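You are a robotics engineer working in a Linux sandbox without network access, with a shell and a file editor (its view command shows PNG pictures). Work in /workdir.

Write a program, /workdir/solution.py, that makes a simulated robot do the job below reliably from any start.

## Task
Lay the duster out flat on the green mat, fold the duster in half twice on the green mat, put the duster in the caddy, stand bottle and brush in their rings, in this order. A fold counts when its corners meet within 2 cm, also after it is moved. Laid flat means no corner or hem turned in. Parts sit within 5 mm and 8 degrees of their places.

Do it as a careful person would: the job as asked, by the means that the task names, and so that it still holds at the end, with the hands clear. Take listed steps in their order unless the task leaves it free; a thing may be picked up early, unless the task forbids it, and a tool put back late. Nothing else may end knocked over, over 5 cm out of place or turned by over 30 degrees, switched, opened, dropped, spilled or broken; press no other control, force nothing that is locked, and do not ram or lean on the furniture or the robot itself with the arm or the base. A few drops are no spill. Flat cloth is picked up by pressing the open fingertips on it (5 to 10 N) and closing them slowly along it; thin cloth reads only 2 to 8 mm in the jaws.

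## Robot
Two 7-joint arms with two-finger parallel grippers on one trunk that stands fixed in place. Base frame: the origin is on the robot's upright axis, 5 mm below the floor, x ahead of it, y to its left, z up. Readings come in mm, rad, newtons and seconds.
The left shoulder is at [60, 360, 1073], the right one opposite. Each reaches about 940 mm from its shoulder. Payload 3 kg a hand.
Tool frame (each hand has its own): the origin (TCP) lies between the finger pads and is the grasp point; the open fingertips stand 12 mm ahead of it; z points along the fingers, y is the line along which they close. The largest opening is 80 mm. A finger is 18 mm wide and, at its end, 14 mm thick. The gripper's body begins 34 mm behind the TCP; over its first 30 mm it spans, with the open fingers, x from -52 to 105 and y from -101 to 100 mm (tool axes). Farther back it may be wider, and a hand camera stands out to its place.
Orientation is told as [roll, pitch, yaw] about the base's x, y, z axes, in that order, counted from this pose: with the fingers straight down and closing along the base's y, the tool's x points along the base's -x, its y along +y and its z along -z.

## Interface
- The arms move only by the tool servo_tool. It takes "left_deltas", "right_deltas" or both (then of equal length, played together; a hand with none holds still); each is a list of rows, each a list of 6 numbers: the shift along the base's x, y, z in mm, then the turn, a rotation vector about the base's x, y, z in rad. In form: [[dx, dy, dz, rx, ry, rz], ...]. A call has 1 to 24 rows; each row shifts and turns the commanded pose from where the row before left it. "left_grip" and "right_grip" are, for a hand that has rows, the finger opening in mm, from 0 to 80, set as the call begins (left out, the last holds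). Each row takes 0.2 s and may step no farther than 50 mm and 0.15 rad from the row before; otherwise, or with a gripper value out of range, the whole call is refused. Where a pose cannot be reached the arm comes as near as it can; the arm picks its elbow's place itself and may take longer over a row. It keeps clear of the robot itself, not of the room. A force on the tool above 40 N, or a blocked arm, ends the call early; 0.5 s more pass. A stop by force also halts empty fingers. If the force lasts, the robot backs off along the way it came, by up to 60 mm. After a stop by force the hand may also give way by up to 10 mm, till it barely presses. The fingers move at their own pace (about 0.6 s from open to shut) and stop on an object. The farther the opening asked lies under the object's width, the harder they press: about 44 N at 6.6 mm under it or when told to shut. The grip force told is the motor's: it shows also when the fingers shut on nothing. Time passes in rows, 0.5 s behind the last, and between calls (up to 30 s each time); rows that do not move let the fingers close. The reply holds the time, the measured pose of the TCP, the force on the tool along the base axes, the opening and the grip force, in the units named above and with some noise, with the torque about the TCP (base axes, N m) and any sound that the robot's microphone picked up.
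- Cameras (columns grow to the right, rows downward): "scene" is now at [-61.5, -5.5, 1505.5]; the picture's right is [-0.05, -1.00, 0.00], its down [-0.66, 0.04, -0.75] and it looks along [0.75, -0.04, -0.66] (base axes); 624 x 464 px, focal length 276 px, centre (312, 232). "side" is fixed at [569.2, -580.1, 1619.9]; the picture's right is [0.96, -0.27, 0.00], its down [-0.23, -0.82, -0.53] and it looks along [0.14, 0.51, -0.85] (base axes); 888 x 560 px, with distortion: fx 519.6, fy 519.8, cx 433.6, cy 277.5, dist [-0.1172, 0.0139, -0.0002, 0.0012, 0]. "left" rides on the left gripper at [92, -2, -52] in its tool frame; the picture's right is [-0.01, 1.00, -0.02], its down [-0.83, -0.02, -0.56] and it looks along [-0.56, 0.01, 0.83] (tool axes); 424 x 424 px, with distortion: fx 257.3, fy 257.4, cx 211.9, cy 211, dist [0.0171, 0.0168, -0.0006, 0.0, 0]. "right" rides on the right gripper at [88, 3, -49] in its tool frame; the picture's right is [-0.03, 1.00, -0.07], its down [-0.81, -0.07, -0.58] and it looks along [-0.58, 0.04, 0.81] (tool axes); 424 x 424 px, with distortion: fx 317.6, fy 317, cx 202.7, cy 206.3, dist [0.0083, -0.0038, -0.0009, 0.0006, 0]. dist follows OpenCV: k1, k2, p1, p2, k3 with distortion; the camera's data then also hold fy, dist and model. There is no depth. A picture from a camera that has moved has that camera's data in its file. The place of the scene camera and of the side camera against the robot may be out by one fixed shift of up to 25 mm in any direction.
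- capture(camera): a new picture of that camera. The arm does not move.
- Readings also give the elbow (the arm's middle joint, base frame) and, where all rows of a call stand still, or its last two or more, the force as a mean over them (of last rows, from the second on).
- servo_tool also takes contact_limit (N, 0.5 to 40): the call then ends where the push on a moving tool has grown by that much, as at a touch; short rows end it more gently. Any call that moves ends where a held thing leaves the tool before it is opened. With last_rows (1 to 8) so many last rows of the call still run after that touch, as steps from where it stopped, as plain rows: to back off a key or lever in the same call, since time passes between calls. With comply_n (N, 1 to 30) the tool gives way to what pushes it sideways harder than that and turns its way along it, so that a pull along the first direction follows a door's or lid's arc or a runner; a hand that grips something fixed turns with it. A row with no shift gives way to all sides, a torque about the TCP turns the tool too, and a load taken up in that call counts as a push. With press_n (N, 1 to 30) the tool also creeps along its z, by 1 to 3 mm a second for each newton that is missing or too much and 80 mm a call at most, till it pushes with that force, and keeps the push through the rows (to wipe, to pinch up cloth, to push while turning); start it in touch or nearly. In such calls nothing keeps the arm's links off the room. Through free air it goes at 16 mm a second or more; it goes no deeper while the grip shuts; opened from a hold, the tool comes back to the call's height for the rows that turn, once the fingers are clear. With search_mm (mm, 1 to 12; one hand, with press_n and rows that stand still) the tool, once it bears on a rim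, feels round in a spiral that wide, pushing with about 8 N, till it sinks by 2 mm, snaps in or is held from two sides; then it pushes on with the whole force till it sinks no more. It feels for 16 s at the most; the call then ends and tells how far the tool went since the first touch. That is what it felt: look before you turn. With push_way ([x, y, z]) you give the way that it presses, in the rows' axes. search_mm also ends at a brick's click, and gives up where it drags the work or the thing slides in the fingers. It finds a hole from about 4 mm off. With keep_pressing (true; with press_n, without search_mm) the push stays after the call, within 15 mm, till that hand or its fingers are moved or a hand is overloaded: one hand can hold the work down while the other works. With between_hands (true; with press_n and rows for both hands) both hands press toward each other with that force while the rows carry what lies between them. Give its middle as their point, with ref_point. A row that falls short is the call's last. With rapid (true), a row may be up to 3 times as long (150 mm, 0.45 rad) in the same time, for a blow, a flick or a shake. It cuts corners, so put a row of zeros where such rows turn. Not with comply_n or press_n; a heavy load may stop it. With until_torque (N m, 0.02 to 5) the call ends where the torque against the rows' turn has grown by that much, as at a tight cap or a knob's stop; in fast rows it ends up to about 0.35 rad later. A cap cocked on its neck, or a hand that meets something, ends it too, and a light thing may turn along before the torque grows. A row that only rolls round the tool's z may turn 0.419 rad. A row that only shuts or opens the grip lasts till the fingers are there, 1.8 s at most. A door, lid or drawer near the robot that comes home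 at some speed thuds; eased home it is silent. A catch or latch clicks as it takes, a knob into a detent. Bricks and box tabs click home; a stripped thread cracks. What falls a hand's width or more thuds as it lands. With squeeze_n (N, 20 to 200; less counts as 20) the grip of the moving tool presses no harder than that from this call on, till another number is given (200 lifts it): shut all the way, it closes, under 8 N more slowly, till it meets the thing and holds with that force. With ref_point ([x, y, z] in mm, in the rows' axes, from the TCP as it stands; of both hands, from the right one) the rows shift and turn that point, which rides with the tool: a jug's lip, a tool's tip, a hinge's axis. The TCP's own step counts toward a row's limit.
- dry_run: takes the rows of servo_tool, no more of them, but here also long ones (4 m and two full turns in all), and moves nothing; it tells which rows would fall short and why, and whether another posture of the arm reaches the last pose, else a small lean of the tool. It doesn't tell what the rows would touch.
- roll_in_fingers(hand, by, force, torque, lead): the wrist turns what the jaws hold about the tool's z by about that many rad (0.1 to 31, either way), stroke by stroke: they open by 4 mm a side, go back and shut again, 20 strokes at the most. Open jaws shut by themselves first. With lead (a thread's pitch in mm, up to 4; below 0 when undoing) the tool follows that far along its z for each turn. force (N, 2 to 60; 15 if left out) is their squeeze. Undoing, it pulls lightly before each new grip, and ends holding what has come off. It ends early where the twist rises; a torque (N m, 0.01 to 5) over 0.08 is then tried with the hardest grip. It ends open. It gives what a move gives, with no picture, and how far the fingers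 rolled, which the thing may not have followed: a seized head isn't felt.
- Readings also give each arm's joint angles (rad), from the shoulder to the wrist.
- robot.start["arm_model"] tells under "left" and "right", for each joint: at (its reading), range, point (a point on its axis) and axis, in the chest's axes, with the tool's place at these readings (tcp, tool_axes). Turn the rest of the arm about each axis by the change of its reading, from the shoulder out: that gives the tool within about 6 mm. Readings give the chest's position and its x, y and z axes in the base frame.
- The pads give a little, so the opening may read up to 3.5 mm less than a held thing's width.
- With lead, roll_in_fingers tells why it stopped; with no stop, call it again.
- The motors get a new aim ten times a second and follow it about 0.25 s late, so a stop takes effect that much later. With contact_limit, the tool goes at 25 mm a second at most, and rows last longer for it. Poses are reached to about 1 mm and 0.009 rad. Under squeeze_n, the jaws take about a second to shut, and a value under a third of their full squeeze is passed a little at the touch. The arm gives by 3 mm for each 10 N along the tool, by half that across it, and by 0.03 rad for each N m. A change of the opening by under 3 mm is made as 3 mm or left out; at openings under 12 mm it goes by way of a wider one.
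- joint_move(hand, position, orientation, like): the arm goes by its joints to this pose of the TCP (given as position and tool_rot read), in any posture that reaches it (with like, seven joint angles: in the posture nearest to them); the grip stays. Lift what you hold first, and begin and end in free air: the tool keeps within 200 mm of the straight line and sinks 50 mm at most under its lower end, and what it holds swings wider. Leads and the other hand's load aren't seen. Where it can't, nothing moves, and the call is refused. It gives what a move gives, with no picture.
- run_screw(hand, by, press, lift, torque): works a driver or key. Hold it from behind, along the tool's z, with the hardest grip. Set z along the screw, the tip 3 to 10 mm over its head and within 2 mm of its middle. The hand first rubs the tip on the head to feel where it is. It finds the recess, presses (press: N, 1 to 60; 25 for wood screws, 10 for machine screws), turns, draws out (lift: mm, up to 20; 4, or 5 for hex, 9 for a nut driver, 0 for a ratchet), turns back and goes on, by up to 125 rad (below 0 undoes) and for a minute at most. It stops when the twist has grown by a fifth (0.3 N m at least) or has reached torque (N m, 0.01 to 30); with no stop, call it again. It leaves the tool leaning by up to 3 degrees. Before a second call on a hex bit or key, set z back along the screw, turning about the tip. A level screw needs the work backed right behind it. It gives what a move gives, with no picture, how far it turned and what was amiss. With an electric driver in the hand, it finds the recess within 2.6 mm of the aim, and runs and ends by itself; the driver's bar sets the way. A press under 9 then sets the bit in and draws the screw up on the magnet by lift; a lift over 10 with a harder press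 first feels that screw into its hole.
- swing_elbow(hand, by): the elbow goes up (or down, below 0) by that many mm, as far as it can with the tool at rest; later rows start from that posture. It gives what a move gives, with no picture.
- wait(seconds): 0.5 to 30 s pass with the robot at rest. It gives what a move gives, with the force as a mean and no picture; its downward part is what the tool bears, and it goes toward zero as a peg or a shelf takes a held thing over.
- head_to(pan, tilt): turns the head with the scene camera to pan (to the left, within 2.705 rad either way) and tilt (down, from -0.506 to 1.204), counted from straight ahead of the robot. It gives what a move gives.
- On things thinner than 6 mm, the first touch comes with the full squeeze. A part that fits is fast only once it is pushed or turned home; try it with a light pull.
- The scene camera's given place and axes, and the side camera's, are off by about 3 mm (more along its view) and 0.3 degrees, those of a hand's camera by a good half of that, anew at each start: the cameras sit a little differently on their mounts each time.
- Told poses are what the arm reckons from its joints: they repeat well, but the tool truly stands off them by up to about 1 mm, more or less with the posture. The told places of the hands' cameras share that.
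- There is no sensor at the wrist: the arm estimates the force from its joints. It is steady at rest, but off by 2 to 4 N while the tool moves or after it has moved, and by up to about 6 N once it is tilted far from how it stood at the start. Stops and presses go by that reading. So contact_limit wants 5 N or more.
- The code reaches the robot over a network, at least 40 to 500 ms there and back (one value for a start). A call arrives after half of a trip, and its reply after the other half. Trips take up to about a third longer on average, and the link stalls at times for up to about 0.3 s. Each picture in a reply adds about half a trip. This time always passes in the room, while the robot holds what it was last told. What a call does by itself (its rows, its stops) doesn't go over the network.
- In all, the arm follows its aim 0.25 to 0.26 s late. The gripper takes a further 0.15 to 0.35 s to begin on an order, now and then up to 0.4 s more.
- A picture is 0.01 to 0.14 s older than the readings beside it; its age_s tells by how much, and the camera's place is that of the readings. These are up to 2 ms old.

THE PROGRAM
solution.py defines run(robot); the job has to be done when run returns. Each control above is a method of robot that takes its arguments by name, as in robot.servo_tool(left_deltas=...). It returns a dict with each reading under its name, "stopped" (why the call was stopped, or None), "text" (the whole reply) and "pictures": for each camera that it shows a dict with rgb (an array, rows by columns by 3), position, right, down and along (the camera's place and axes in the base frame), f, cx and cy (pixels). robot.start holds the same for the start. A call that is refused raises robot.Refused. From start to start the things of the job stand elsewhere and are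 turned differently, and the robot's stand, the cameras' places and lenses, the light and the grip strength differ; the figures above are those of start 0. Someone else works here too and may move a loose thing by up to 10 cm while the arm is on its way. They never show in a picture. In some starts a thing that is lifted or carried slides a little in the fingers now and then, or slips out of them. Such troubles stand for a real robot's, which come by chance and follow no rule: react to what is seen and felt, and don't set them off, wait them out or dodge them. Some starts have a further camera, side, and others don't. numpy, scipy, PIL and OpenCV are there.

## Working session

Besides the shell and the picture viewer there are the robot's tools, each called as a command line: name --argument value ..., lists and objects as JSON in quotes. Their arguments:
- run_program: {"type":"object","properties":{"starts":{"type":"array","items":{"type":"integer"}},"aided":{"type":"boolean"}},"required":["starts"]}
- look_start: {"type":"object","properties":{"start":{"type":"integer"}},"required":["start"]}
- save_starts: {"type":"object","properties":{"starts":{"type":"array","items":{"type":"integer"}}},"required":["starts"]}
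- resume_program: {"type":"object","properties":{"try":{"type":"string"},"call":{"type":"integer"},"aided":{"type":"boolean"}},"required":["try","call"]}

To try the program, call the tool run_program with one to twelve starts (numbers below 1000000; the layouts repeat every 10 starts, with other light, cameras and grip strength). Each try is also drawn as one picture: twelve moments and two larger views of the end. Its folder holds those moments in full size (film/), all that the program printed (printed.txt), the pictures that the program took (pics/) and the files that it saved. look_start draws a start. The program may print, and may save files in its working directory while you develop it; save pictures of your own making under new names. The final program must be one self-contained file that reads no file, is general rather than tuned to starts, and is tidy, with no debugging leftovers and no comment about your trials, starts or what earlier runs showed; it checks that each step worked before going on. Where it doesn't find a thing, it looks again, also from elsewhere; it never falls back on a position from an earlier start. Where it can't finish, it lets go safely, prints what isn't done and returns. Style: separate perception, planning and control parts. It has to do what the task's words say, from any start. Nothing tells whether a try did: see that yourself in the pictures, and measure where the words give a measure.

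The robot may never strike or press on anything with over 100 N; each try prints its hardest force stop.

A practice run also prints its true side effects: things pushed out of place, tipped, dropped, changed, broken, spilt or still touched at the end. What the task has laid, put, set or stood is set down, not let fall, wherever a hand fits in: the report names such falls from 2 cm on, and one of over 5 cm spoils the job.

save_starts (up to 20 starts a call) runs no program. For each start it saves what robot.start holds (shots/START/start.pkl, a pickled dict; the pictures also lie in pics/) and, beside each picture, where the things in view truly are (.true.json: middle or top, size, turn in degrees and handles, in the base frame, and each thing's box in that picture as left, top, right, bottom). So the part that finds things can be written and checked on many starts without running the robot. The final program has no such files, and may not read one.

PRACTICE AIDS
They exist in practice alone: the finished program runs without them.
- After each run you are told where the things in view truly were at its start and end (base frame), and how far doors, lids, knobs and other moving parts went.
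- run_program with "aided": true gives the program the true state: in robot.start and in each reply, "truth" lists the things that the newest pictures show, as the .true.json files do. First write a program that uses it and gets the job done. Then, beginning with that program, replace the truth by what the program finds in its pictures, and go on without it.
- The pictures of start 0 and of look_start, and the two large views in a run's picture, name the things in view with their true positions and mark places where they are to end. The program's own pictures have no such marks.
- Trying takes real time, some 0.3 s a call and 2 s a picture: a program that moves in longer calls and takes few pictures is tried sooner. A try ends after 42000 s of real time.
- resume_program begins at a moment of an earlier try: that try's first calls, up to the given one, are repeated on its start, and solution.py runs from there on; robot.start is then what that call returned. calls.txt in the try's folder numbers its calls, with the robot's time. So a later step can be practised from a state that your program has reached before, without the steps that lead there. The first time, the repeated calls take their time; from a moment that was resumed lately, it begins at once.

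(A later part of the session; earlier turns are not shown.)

View /workdir/tmp/m.png

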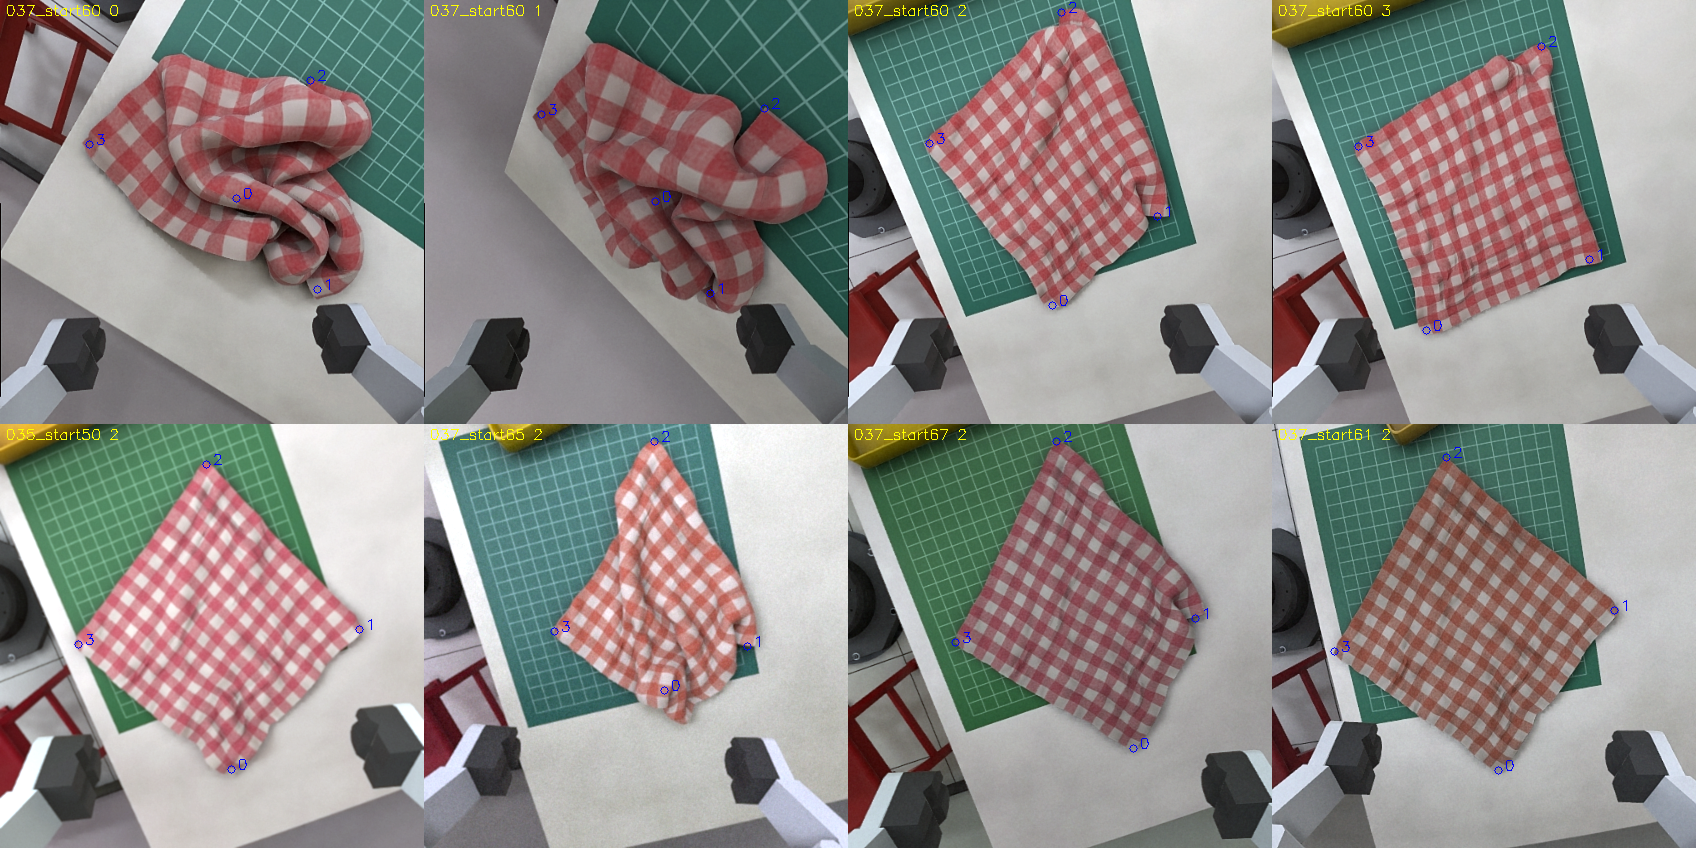

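```bash
cd /workdir && wc -l src/*.py && cat src/p1_geometry.py src/p4_control.py
```

```text
  148 src/p1_geometry.py
  368 src/p2_perception.py
  433 src/p3_planning.py
  112 src/p4_control.py
  327 src/p5_job.py
 1388 total
"""Spread a duster on the mat, fold it twice, stow it in the caddy and stand bottle and brush in their rings.

Lengths are in mm and angles in rad. Once the table has been surveyed, everything is reckoned in the work
frame: origin in the middle of the mat, x away from the table's near edge, y to the left, z up.
"""
from collections import namedtuple
from contextlib import suppress
from itertools import product

import cv2
import numpy as np
from scipy.ndimage import map_coordinates
from scipy.optimize import least_squares
from scipy.spatial.distance import cdist
from scipy.spatial.transform import Rotation

HANDS = ("left", "right")
SIDE = {"left": 1.0, "right": -1.0}
AHEAD, LEFT, UP = np.eye(3)
FINGERS_DOWN = np.diag([-1.0, 1.0, -1.0])
FINGERTIP = 12.0
WIDE_OPEN = 80.0

USUAL_TABLE_HEIGHT = 750.0
DUSTER_SIDE = 319.0
LAYER = 4.0
CADDY_HALF = np.array([144.5, 105.0])
CADDY_TAPER = 2.5
CADDY_RIM = 35.0
CADDY_FLOOR = 4.0
BAY_OFFSET = 40.0
RING_HEIGHT = 40.0
RING_OFFSET = np.array([103.0, 50.0])

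Pose = namedtuple("Pose", "point axes")
Place = namedtuple("Place", "centre yaw")
Ring = namedtuple("Ring", "centre radius")
Caddy = namedtuple("Caddy", "centre yaw bay rings")
Table = namedtuple("Table", "edge mat_half")
Box = namedtuple("Box", "centre yaw half rounding top")
Tip = namedtuple("Tip", "point inward angle")
Plan = namedtuple("Plan", "hand poses postures score")
Pair = namedtuple("Pair", "plans score")
# outline: (height, radius) along the part that has the given colour; the grip is at grip_height.
Part = namedtuple("Part", "name colour outline height radius grip_height grip_width rolls")

BOTTLE = Part("bottle", "blue", ((120, 12.3), (142, 13.5)), 142.0, 24.5, 132.0, 27.0, (0.0,))
BRUSH = Part("brush", "wood", ((30, 21), (46, 21), (54, 11), (68, 11), (78, 16.5), (89, 16), (95, 9)),
             96.0, 21.0, 82.0, 33.0, (0.0, -0.3, 0.3))
PARTS = (BOTTLE, BRUSH)


class Setback(Exception):
    """A step did not go as planned."""


# ----------------------------------------------------------------------------------------------------------------
# Geometry
# ----------------------------------------------------------------------------------------------------------------

def length(vector):
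    return np.linalg.norm(vector, axis=-1)


def distance(points, others):
    return cdist(points, others).min()


def unit(vector):
    return np.asarray(vector, float) / max(length(vector), 1e-9)


def at(point, height=0.0):
    return np.array([point[0], point[1], height], float)


def heading(vector):
    return np.arctan2(vector[1], vector[0])


def towards(angle):
    return np.array([np.cos(angle), np.sin(angle)])


def wrap(angle, period=2 * np.pi):
    return (angle + period / 2) % period - period / 2


def spin(points, angle):
    """Turns points of the plane about its origin."""
    return np.asarray(points, float) @ np.array([towards(angle), towards(angle + np.pi / 2)])


def turn(axis, angle):
    return Rotation.from_rotvec(angle * unit(axis)).as_matrix()


def upright(yaw):
    """Fingers down and closing across the heading yaw, with the camera behind them."""
    return turn(UP, yaw) @ FINGERS_DOWN


def level_jaws(yaw, dip, skew, flip):
    """Jaws around a sheet that leaves them along the heading yaw, sloping down by dip.

    The fingers point skew to the left of that in the sheet's plane; flip (1 or -1) puts the camera left or right.
    """
    return turn(UP, yaw) @ turn(LEFT, dip) @ turn(UP, skew) @ np.c_[flip * LEFT, flip * UP, AHEAD]


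def shifted(pose, shift):
    return Pose(pose.point + shift, pose.axes)


def raised(pose, height):
    return shifted(pose, height * UP)


def box_points(xs, ys, zs):
    return np.array(np.meshgrid(xs, ys, zs), float).reshape(3, -1).T


def fit_line(points):
    """A point on the line through the points, and its direction."""
    dx, dy, x, y = cv2.fitLine(np.float32(points), cv2.DIST_HUBER, 0, 0.01, 0.01).ravel()
    return np.array([x, y], float), np.array([dx, dy], float)


def crossing(first, second):
    along = np.linalg.lstsq(np.c_[first[1], -second[1]], second[0] - first[0], rcond=None)[0][0]
    return first[0] + along * first[1]


def off_line(points, line):
    return (points - line[0]) @ spin(line[1], np.pi / 2)


class Frame:
    """A frame that is shifted against the robot's base and turned about the vertical."""

    def __init__(self, origin, yaw):
        self.origin, self.yaw, self.axes = np.asarray(origin, float), yaw, turn(UP, yaw)

    def from_base(self, point):
        return (np.asarray(point, float) - self.origin) @ self.axes

    def to_base(self, point):
        return self.origin + self.axes @ point
# ----------------------------------------------------------------------------------------------------------------
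# Control
# ----------------------------------------------------------------------------------------------------------------

class Rig:
    """The robot, spoken to in the work frame."""

    def __init__(self, robot, frame):
        self.robot, self.reading = robot, robot.start
        self.whites, self.cameras = {}, {}
        self.frame, self.aims = frame, {}
        self.resync(HANDS)

    def use_frame(self, frame):
        self.frame = frame
        self.resync(HANDS)

    def arms(self):
        start = self.robot.start
        return {hand: Arm(start["arm_model"][hand], start["chest position"], self.frame) for hand in HANDS}

    def pose(self, hand):
        axes = Rotation.from_euler("xyz", self.reading[f"{hand}_tool_rot"]).as_matrix() @ FINGERS_DOWN
        return Pose(self.frame.from_base(self.reading[f"{hand}_position"]), self.frame.axes.T @ axes)

    def angles(self, hand):
        return np.array(self.reading[f"{hand}_joint angles"], float)

    def opening(self, hand):
        return self.reading[f"{hand}_gripper_width"]

    def resync(self, hands):
        self.aims.update({hand: self.pose(hand) for hand in hands})

    def look(self, camera):
        picture = self.robot.capture(camera=camera)["pictures"][camera]
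        fingers = [held_at(self.pose(camera), finger)
                   for finger in finger_shapes(self.opening(camera))] if camera in HANDS else ()
        white = self.whites[camera] if camera in self.whites else table_white(picture["rgb"])
        return View(picture, self.frame, white, fingers)

    def camera(self, hand):
        """The hand camera's pose in the tool's frame, and its focal length."""
        if hand not in self.cameras:
            view, tool = self.look(hand), self.pose(hand)
            self.cameras[hand] = Pose((view.eye - tool.point) @ tool.axes, tool.axes.T @ view.axes), view.picture["f"]
        return self.cameras[hand]

    def order(self, control, **arguments):
        try:
            self.reading = control(**arguments)
        except self.robot.Refused as refusal:
            raise Setback(f"the robot refused a move ({refusal})") from refusal

    def servo(self, rows, grip, **options):
        for hand in rows:
            options[f"{hand}_deltas"] = rows[hand]
            if grip is not None:
                options[f"{hand}_grip"] = float(grip)
        self.order(self.robot.servo_tool, **options)
        return self.reading["stopped"]

    def glide(self, paths, step=40.0, swing=0.14, grip=None, **options):
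        """Leads the hands together through their poses. Returns why they were stopped, or None."""
        rows = {hand: [] for hand in paths}
        for goals in zip(*paths.values()):
            changes = np.array([np.r_[goal.point - self.aims[hand].point,
                                      Rotation.from_matrix(goal.axes @ self.aims[hand].axes.T).as_rotvec()]
                                for hand, goal in zip(paths, goals)])
            count = 1 + int(max(length(changes[:, :3]).max() / step, length(changes[:, 3:]).max() / swing))
            for hand, goal, change in zip(paths, goals, changes):
                rows[hand] += [(change.reshape(2, 3) @ self.frame.axes.T / count).ravel().tolist()] * count
                self.aims[hand] = goal
        for first in range(0, max(map(len, rows.values())), 24):
            if self.servo({hand: rows[hand][first:first + 24] for hand in paths}, grip, **options):
                self.resync(paths)
                return self.reading["stopped"]
        self.resync([hand for hand in paths if length(self.pose(hand).point - self.aims[hand].point) > 2.5])
        return None

    def arrived(self, hand, goal, tolerance=8.0):
        pose = self.pose(hand)
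        twist = Rotation.from_matrix(pose.axes @ goal.axes.T).magnitude()
        return length(pose.point - goal.point) < tolerance and twist < 0.1

    def move(self, paths, **options):
        """Glides, and makes sure that the hands got there."""
        stopped = self.glide(paths, **options)
        if stopped:
            raise Setback(f"a move was cut short ({stopped})")
        if not all(self.arrived(hand, poses[-1], 14.0) for hand, poses in paths.items()):
            raise Setback("a hand fell short of its place")

    def pause(self, hands, rows, grip=None, **options):
        self.servo({hand: [[0.0] * 6] * rows for hand in hands}, grip, **options)
        if options or self.reading["stopped"]:
            self.resync(hands)

    def rise(self, hands, height, **options):
        self.glide({hand: [raised(self.aims[hand], height)] for hand in hands}, **options)

    def take_posture(self, hand, pose, posture):
        orientation = Rotation.from_matrix(self.frame.axes @ pose.axes @ FINGERS_DOWN).as_euler("xyz")
        self.order(self.robot.joint_move, hand=hand, position=self.frame.to_base(pose.point).tolist(),
                   orientation=orientation.tolist(), like=posture.tolist())
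        self.resync([hand])

    def press_down(self, poses, above, force):
        """Lowers the hands on to what lies at most that far above the poses, and presses on it."""
        self.move({hand: [raised(pose, above)] for hand, pose in poses.items()}, step=25)
        self.glide({hand: [pose] for hand, pose in poses.items()}, step=2.5, contact_limit=5)
        self.pause(poses, 3, press_n=force, push_way=[0, 0, -1])
```

```bash
cd /workdir && cat src/p2_perception.py
```

```text
# ----------------------------------------------------------------------------------------------------------------
# Perception
# ----------------------------------------------------------------------------------------------------------------

def table_white(rgb):
    """The colour that the pale table top has in this picture."""
    pixels = cv2.blur(np.float32(rgb), (5, 5)).reshape(-1, 3)
    pixels = pixels[pixels.max(axis=1) <= max(248, pixels.max(axis=1).min())]
    paleness = pixels.min(axis=1)
    return np.median(pixels[paleness >= np.percentile(paleness, 75)], axis=0) + 4


class View:
    """A picture with its camera. Blockers are point clouds whose hulls hide the scene."""

    def __init__(self, picture, frame, white, blockers=()):
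        self.picture, self.white = picture, white
        self.eye = frame.from_base(picture["position"])
        self.axes = frame.axes.T @ np.c_[picture["right"], picture["down"], picture["along"]]
        self.rgb = cv2.GaussianBlur(np.float32(picture["rgb"]), (0, 0), 0.6)
        self.free = np.ones(self.rgb.shape[:2], np.uint8)
        for points in blockers:
            cv2.fillConvexPoly(self.free, cv2.convexHull(np.int32(self.pixels(points))), 0)

    def pixels(self, points):
        picture = self.picture
        local = (points - self.eye) @ self.axes
        depth = np.maximum(local[..., 2], 1.0)
        x, y = local[..., 0] / depth, local[..., 1] / depth
        k1, k2, p1, p2, k3 = picture.get("dist", np.zeros(5))
        r2 = np.minimum(x * x + y * y, 3.0)
        scale = 1 + r2 * (k1 + r2 * (k2 + r2 * k3))
        column = x * scale + 2 * p1 * x * y + p2 * (r2 + 2 * x * x)
        row = y * scale + 2 * p2 * x * y + p1 * (r2 + 2 * y * y)
        return np.stack([picture["f"] * column + picture["cx"],
                         picture.get("fy", picture["f"]) * row + picture["cy"]], axis=-1).clip(-5000, 5000)


class Chart:
    """A view redrawn on a level plane, as log colour ratios against the table top. Rows run along x."""

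    def __init__(self, view, centre, half, height, cell=1.0):
        self.view, self.height, self.cell = view, height, cell
        self.corner = np.asarray(centre, float)[:2] - half
        xs, ys = (np.arange(0, 2 * h, cell) for h in np.broadcast_to(half, 2))
        self.grid = self.corner + np.stack(np.meshgrid(xs, ys, indexing="ij"), axis=-1)
        pixels = np.float32(view.pixels(np.dstack([self.grid, np.full(self.grid.shape[:2], height)])))
        self.seen = cv2.remap(view.free, pixels, None, cv2.INTER_NEAREST) > 0
        rgb = cv2.remap(view.rgb, pixels, None, cv2.INTER_LINEAR, borderMode=cv2.BORDER_REPLICATE)
        self.rgb = rgb  #D
        red, green, blue = np.log((rgb + 4) / view.white).transpose(2, 0, 1)
        self.redness, self.yellowness, self.light = red - green, green - blue, (red + green) / 2

    def mask(self, colour):
        red, yellow = self.redness, self.yellowness
        return self.seen & {
            "green": (red < -0.16) & (yellow > 0.3 * red - 0.03),
            "yellow": (yellow > 0.36) & (yellow > 1.8 * red) & (red > -0.16),
            "red": (red > 0.2) & (yellow < 0.55 * red + 0.05),
            "blue": (red < -0.25) & (yellow < -0.15),
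            "wood": (red > 0.05) & (yellow > 0.03) & (red + yellow > 0.2) & (yellow < 0.8),
        }[colour]

    def morph(self, mask, operation, radius):
        size = 2 * max(1, round(radius / self.cell)) + 1
        disc = cv2.getStructuringElement(cv2.MORPH_ELLIPSE, (size, size))
        return cv2.morphologyEx(np.uint8(mask), operation, disc) > 0

    def outlines(self, mask, least_area):
        """Outer borders of the mask's patches, the largest first."""
        contours = cv2.findContours(np.uint8(mask), cv2.RETR_EXTERNAL, cv2.CHAIN_APPROX_NONE)[0]
        borders = [self.corner + self.cell * contour[:, 0, ::-1] for contour in contours]
        return sorted((border for border in borders if area(border) >= least_area), key=area, reverse=True)

    def inside(self, polygon):
        cells = np.int32(np.round((polygon - self.corner) / self.cell))[:, ::-1]
        return cv2.fillPoly(np.zeros(self.seen.shape, np.uint8), [np.ascontiguousarray(cells)], 1) > 0

    def sample(self, layer, points):
        return map_coordinates(np.float32(layer), np.moveaxis((points - self.corner) / self.cell, -1, 0), order=1)

    def in_sight(self, points):
        """Which of the points lie clear of the picture's border and of the fingers."""
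        return self.sample(self.morph(np.pad(self.seen[1:-1, 1:-1], 1), cv2.MORPH_ERODE, 3), points) > 0.5

    def scale(self, height):
        """How much larger than life the chart draws what lies at that height."""
        return (self.view.eye[2] - self.height) / (self.view.eye[2] - height)

    def drawn(self, points, height):
        """Where the chart draws points that lie at that height."""
        return self.view.eye[:2] + (points - self.view.eye[:2]) * self.scale(height)


def area(polygon):
    return cv2.contourArea(np.float32(polygon))


def bounding_box(points):
    """The tightest rectangle: its place, turned by 45 degrees at most, and its half sizes."""
    (x, y), _, degrees = cv2.minAreaRect(np.float32(points))
    yaw = wrap(np.radians(degrees), np.pi / 2)
    return Place(np.array([x, y]), yaw), np.ptp(spin(points, -yaw), axis=0) / 2


def rectangle(place, half):
    return place.centre + spin(np.array([[-1, 1], [1, 1], [1, -1], [-1, -1]]) * half, place.yaw)


def spot_patch(view, colour, centre, half, height, least_area):
    """The middle of the largest patch of that colour, or None."""
    chart = Chart(view, centre, half, height, cell=3.0)
    borders = chart.outlines(chart.morph(chart.mask(colour), cv2.MORPH_CLOSE, 6), least_area)
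    return bounding_box(borders[0])[0].centre if borders else None


def mat_height(views, centre):
    """The height at which two views draw the mat alike."""
    def mismatch(height, layer, cell):
        first, second = (Chart(view, centre, 240.0, height, cell) for view in views)
        mat = first.morph(first.mask("green") | second.mask("green"), cv2.MORPH_DILATE, 4)
        shared = mat & first.seen & second.seen
        if shared.sum() < 200:
            return np.inf
        difference = (getattr(first, layer) - getattr(second, layer))[shared]
        return np.abs(difference - np.median(difference)).mean()

    rough = min(np.arange(-120.0, 121.0, 6.0), key=lambda height: mismatch(height, "redness", 4.0))
    return min(rough + np.arange(-8.0, 8.1, 0.5), key=lambda height: mismatch(height, "light", 2.0))


def find_mat(views, centre, height):
    """The mat's place and half sizes, or None."""
    charts = [Chart(view, centre, 340.0, height) for view in views]
    green = np.any([chart.mask("green") for chart in charts], axis=0)
    green = charts[0].morph(charts[0].morph(green, cv2.MORPH_CLOSE, 3), cv2.MORPH_OPEN, 3)
    borders = charts[0].outlines(green, 50000)
    return bounding_box(borders[0]) if borders else None


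def find_table_edge(view, mat_half):
    """The x of the table's near edge, which runs along the mat's, or None."""
    chart = Chart(view, (-mat_half[0] - 66, 0), np.array([60.0, mat_half[1]]), 0.0, cell=0.5)
    steps = sum(np.abs(layer[4:] - layer[:-4]) for layer in (chart.light, chart.redness, chart.yellowness))
    profile = np.median(steps * (chart.seen[4:] & chart.seen[:-4]), axis=1)
    profile -= np.median(profile)
    if profile.max() < 0.02:
        return None
    row = np.flatnonzero(profile > 0.6 * profile.max())[-1]
    rows = np.arange(max(0, row - 8), row + 1)
    return np.average(chart.grid[rows + 2, 0, 0], weights=profile[rows].clip(0) ** 2)


def find_ring(chart, near):
    """The bright circular rim close to that point, and how clearly it shows."""
    spokes = towards(np.linspace(0, 2 * np.pi, 40, endpoint=False)).T
    radii = np.arange(20.0, 38.1, 0.5)
    for reach, step in ((10.0, 1.0), (1.0, 0.25)):
        centres = near + box_points(*[np.arange(-reach, reach + 0.01, step)] * 2, [0])[:, :2]
        light = chart.sample(chart.light, centres[:, None, None] + radii[:, None, None] * spokes)
        ridge = (2 * light[:, 7:-7] - light[:, :-14] - light[:, 14:]).clip(-0.4, 0.4).mean(axis=2)
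        best, size = np.unravel_index(ridge.argmax(), ridge.shape)
        near = centres[best]
    return Ring(near, radii[size + 7]), ridge.max()


def fit_caddy(view, near):
    """The place of the caddy's rim, with the yaw along its long side, or None."""
    chart = Chart(view, near, 300.0, CADDY_RIM)
    borders = chart.outlines(chart.morph(chart.mask("yellow"), cv2.MORPH_CLOSE, 2), 25000)
    if not borders:
        return None
    border = borders[0][chart.in_sight(borders[0])][::2]
    core = chart.outlines(chart.morph(chart.inside(borders[0]), cv2.MORPH_OPEN, 30), 20000)
    if not core or len(border) < 150:
        return None

    def misfit(guess):
        points, eye = (spin(p - guess[:2], -guess[2]) for p in (border, view.eye[:2]))
        rim = np.array([-CADDY_HALF, CADDY_HALF])
        foot = eye + (rim - CADDY_TAPER * np.sign(rim) - eye) * chart.scale(0.0)
        return np.maximum(np.minimum(rim, foot)[0] - points, points - np.maximum(rim, foot)[1]).max(axis=1)

    box = bounding_box(core[0])[0]
    fit = min((least_squares(misfit, [*box.centre, box.yaw + quarter], loss="cauchy", f_scale=2.0,
                             x_scale=[1, 1, 0.01]) for quarter in (0, np.pi / 2)), key=lambda f: f.cost)
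    return Place(fit.x[:2], fit.x[2]) if np.mean(np.abs(fit.fun) < 4) > 0.6 else None


def find_caddy(view, near, known=None):
    """The caddy with its bay and its rings, the wider ring first, or None. Its yaw points from bay to rings."""
    place = fit_caddy(view, near)
    if place is None:
        return None
    centre, yaw = place
    if known:
        change = wrap(yaw - known.yaw, np.pi)
        yaw = known.yaw + change
        rings = [Ring(centre + spin(ring.centre - known.centre, change), ring.radius) for ring in known.rings]
    else:
        tops = Chart(view, centre, 200.0, RING_HEIGHT, cell=0.7)
        ends = {end: [find_ring(tops, centre + spin(RING_OFFSET * (1, side), end)) for side in (-1, 1)]
                for end in (yaw, yaw + np.pi)}
        yaw = max(ends, key=lambda end: sum(clarity for _, clarity in ends[end]))
        rings = sorted((ring for ring, _ in ends[yaw]), key=lambda ring: -ring.radius)
    return Caddy(centre, yaw, centre - BAY_OFFSET * towards(yaw), rings)


def caddy_shadow(chart, caddy, margin):
    """The cells in which the chart draws the caddy."""
    corners = np.vstack([chart.drawn(rectangle(caddy, CADDY_HALF + margin), z) for z in (0.0, RING_HEIGHT)])
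    return chart.inside(cv2.convexHull(np.float32(corners))[:, 0])


def caddy_strayed(view, caddy):
    """Whether the view shows some of the caddy beside its known place."""
    chart = Chart(view, caddy.centre, 280.0, CADDY_RIM / 2, cell=2.0)
    stray = chart.mask("yellow") & ~caddy_shadow(chart, caddy, 10) & (chart.light > -1.6)
    return bool(chart.outlines(chart.morph(stray, cv2.MORPH_OPEN, 4), 1200))


def find_part(view, part, near, reach, caddy=None, floor=0.0):
    """Where the part stands upright within reach of that point and outside the given caddy, or None."""
    knots = np.add(part.outline, (floor, 0.0))
    heights = np.linspace(knots[0, 0], knots[-1, 0], 24)
    radii = np.interp(heights, *knots.T)
    chart = Chart(view, near, reach + 60.0, heights.mean(), cell=0.7)
    mask = chart.mask(part.colour)
    if caddy is not None:
        chart.seen &= ~caddy_shadow(chart, caddy, 3)
    fits = []
    for border in chart.outlines(chart.morph(mask & chart.seen, cv2.MORPH_OPEN, 3), 1.6 * radii.max() ** 2)[:6]:
        points = border[chart.in_sight(border)]
        if len(points) < 50 or area(border) > 6000:
            continue

        def misfit(centre, points=points):
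            slices = chart.drawn(centre, heights[:, None])
            return (length(points[:, None] - slices) - radii * chart.scale(heights)).min(axis=1)

        fit = least_squares(misfit, border.mean(axis=0), loss="cauchy", f_scale=1.0)
        fits.append((np.mean(np.abs(fit.fun) < 1.8), tuple(fit.x)))
    log("part", part.name, [(round(s, 2), np.array(c)) for s, c in fits])  #D
    return np.array(max(fits)[1]) if fits and max(fits)[0] > 0.6 else None


def duster_mask(chart, table):
    """The red checks, and the pale ones between them. Beyond the table, deeper reds belong to other things."""
    red, on_table = chart.mask("red"), chart.grid[..., 0] > table.edge + 5
    if (red & on_table).any():
        depth = chart.redness - chart.light
        foreign = depth > np.percentile(depth[red & on_table], 92) + 0.2
        red &= on_table | ~chart.morph(foreign, cv2.MORPH_DILATE, 2)
    red = chart.morph(red, cv2.MORPH_OPEN, 2) & (chart.grid[..., 0] > table.edge - 60)
    on_mat = (np.abs(chart.grid - chart.drawn(np.zeros(2), 0.0)) < table.mat_half * chart.scale(0.0) - 7).all(axis=2)
    pale = on_mat & chart.seen & ~chart.mask("green") & ~chart.morph(chart.mask("yellow"), cv2.MORPH_DILATE, 4)
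    pale = chart.morph(pale, cv2.MORPH_OPEN, 3) & chart.morph(red, cv2.MORPH_DILATE, 24)
    return chart.morph(red | pale, cv2.MORPH_CLOSE, 15)


def find_duster(views, table, near, half, height):
    """The outline on which all the views agree, a point to each mm, or None."""
    charts = [Chart(view, near, half, height) for view in views]
    masks = [duster_mask(chart, table) for chart in charts]
    agreed = np.all([mask | ~chart.seen for mask, chart in zip(masks, charts)], axis=0) & np.any(masks, axis=0)
    borders = charts[0].outlines(agreed, 6000)
    show(charts, borders[:1])  #D
    if not borders:
        return None
    ring = np.vstack([borders[0][::3], borders[0][:1]])
    run = np.r_[0, np.cumsum(length(np.diff(ring, axis=0)))]
    return np.stack([np.interp(np.arange(0, run[-1]), run, part) for part in ring.T], axis=1)


def find_corner(view, table, near, outward, height):
    """The duster's corner that lies close to that point and faces outward, or None."""
    chart = Chart(view, near, 80.0, height, cell=0.5)
    cloth = duster_mask(chart, table) & chart.seen & (length(chart.grid - near) < 45)
    if not cloth.any():
        return None
    points = chart.grid[cloth]
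    reach = points @ unit(outward)
    corner = points[reach > reach.max() - 2].mean(axis=0) + 2 * unit(outward)
    show([chart], [corner + box_points(np.arange(-3, 4), np.arange(-3, 4), [0])[:, :2] / 2], "c")  #D
    return corner if length(corner - near) < 42 and chart.in_sight(corner[None])[0] else None


def middle(outline):
    moments = cv2.moments(np.float32(outline))
    return np.array([moments["m10"], moments["m01"]]) / moments["m00"]


def near_hem(outline, y):
    """The outline's point nearest to the robot at that y."""
    aside = np.abs(outline[:, 1] - y)
    return np.array([outline[aside < aside.min() + 14, 0].min(), y])


def find_tips(outline, arm=22):
    """The pointed places of an outline."""
    before, after = (np.roll(outline, shift, axis=0) - outline for shift in (arm, -arm))
    angles = np.arccos(((before * after).sum(axis=1) / (length(before) * length(after))).clip(-1, 1))
    sharpest = np.min([np.roll(angles, shift) for shift in range(-arm, arm + 1)], axis=0)
    tips = [Tip(outline[k], unit(before[k] + after[k]), angles[k])
            for k in np.flatnonzero((angles == sharpest) & (angles < 2.8))]
    return [tip for tip in tips
            if cv2.pointPolygonTest(np.float32(outline), tuple(tip.point + 6 * tip.inward), False) > 0]


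def four_tips(outline):
    """The corners of the largest quadrilateral in the outline: near left, far left, far right, near right.

    A duster that lies askew is taken to be turned anticlockwise.
    """
    hull = cv2.convexHull(np.float32(outline[::2]))[:, 0].astype(float)
    spans = hull - hull[:, None]
    areas = np.einsum("ijx,ikx->ijk", spin(spans, np.pi / 2), spans)
    first, third = np.unravel_index(np.ptp(areas, axis=2).argmax(), areas.shape[:2])
    points = hull[[first, areas[first, third].argmax(), third, areas[first, third].argmin()]]
    return min((np.roll(points, k, axis=0) for k in range(4)), key=lambda corners: abs(square_yaw(corners) - 0.4))


def find_dents(outline, corners):
    """For each hem that bows inward: its deepest point, and how deep that lies."""
    dents = []
    for start, end in zip(corners, np.roll(corners, -1, axis=0)):
        local = spin(outline - start, -heading(end - start))
        depths = np.where((np.abs(local[:, 0] / length(end - start) - 0.5) < 0.35) & (local[:, 1] > -70), -local[:, 1], 0)
        if depths.max() > 10:
            dents.append((Tip(outline[depths.argmax()], spin(unit(end - start), -np.pi / 2), np.pi), depths.max()))
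    return dents


def square_yaw(corners):
    sides = np.roll(corners, -1, axis=0) - corners
    return heading(sum(spin(side, k * np.pi / 2) for k, side in enumerate(sides)))


class Quad:
    """Four straight sides fitted to an outline that is turned by about yaw.

    Before that turn, the corners run near left, far left, far right, near right.
    """

    def __init__(self, outline, yaw=0.0):
        self.outline = outline
        self.corners = spin(rectangle(*bounding_box(spin(outline, -yaw))), yaw)
        for _ in range(2):
            lines = [self.fit_side(start, end) for start, end in zip(self.corners, np.roll(self.corners, -1, axis=0))]
            self.corners = np.array([crossing(lines[k - 1], lines[k]) for k in range(4)])
        self.sides = length(np.roll(self.corners, -1, axis=0) - self.corners)
        self.centre, self.yaw = self.corners.mean(axis=0), square_yaw(self.corners)
        self.bluntness = cdist(self.corners, outline).min(axis=1)
        self.raggedness = np.abs([off_line(outline, line) for line in lines]).min(axis=0).max()

    def fit_side(self, start, end):
        line = start, unit(end - start)
        share = (self.outline - start) @ line[1] / max(length(end - start), 1.0)
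        close = (np.abs(share - 0.5) < 0.4) & (np.abs(off_line(self.outline, line)) < 45)
        return fit_line(self.outline[close]) if close.sum() > 20 else line


def lies_flat(quad, table):
    """Whether the outline is the whole square. A pale corner does not show against the bare table."""
    off_mat = (np.abs(quad.corners) > table.mat_half - 8).any(axis=1)
    diagonals = length(quad.corners[:2] - quad.corners[2:])
    return (quad.sides.min() > 0.93 * DUSTER_SIDE and area(quad.outline) > 0.93 * DUSTER_SIDE ** 2
            and np.ptp(diagonals) < 28 and (quad.bluntness < 14 + 10 * off_mat).all() and quad.raggedness < 17)
```

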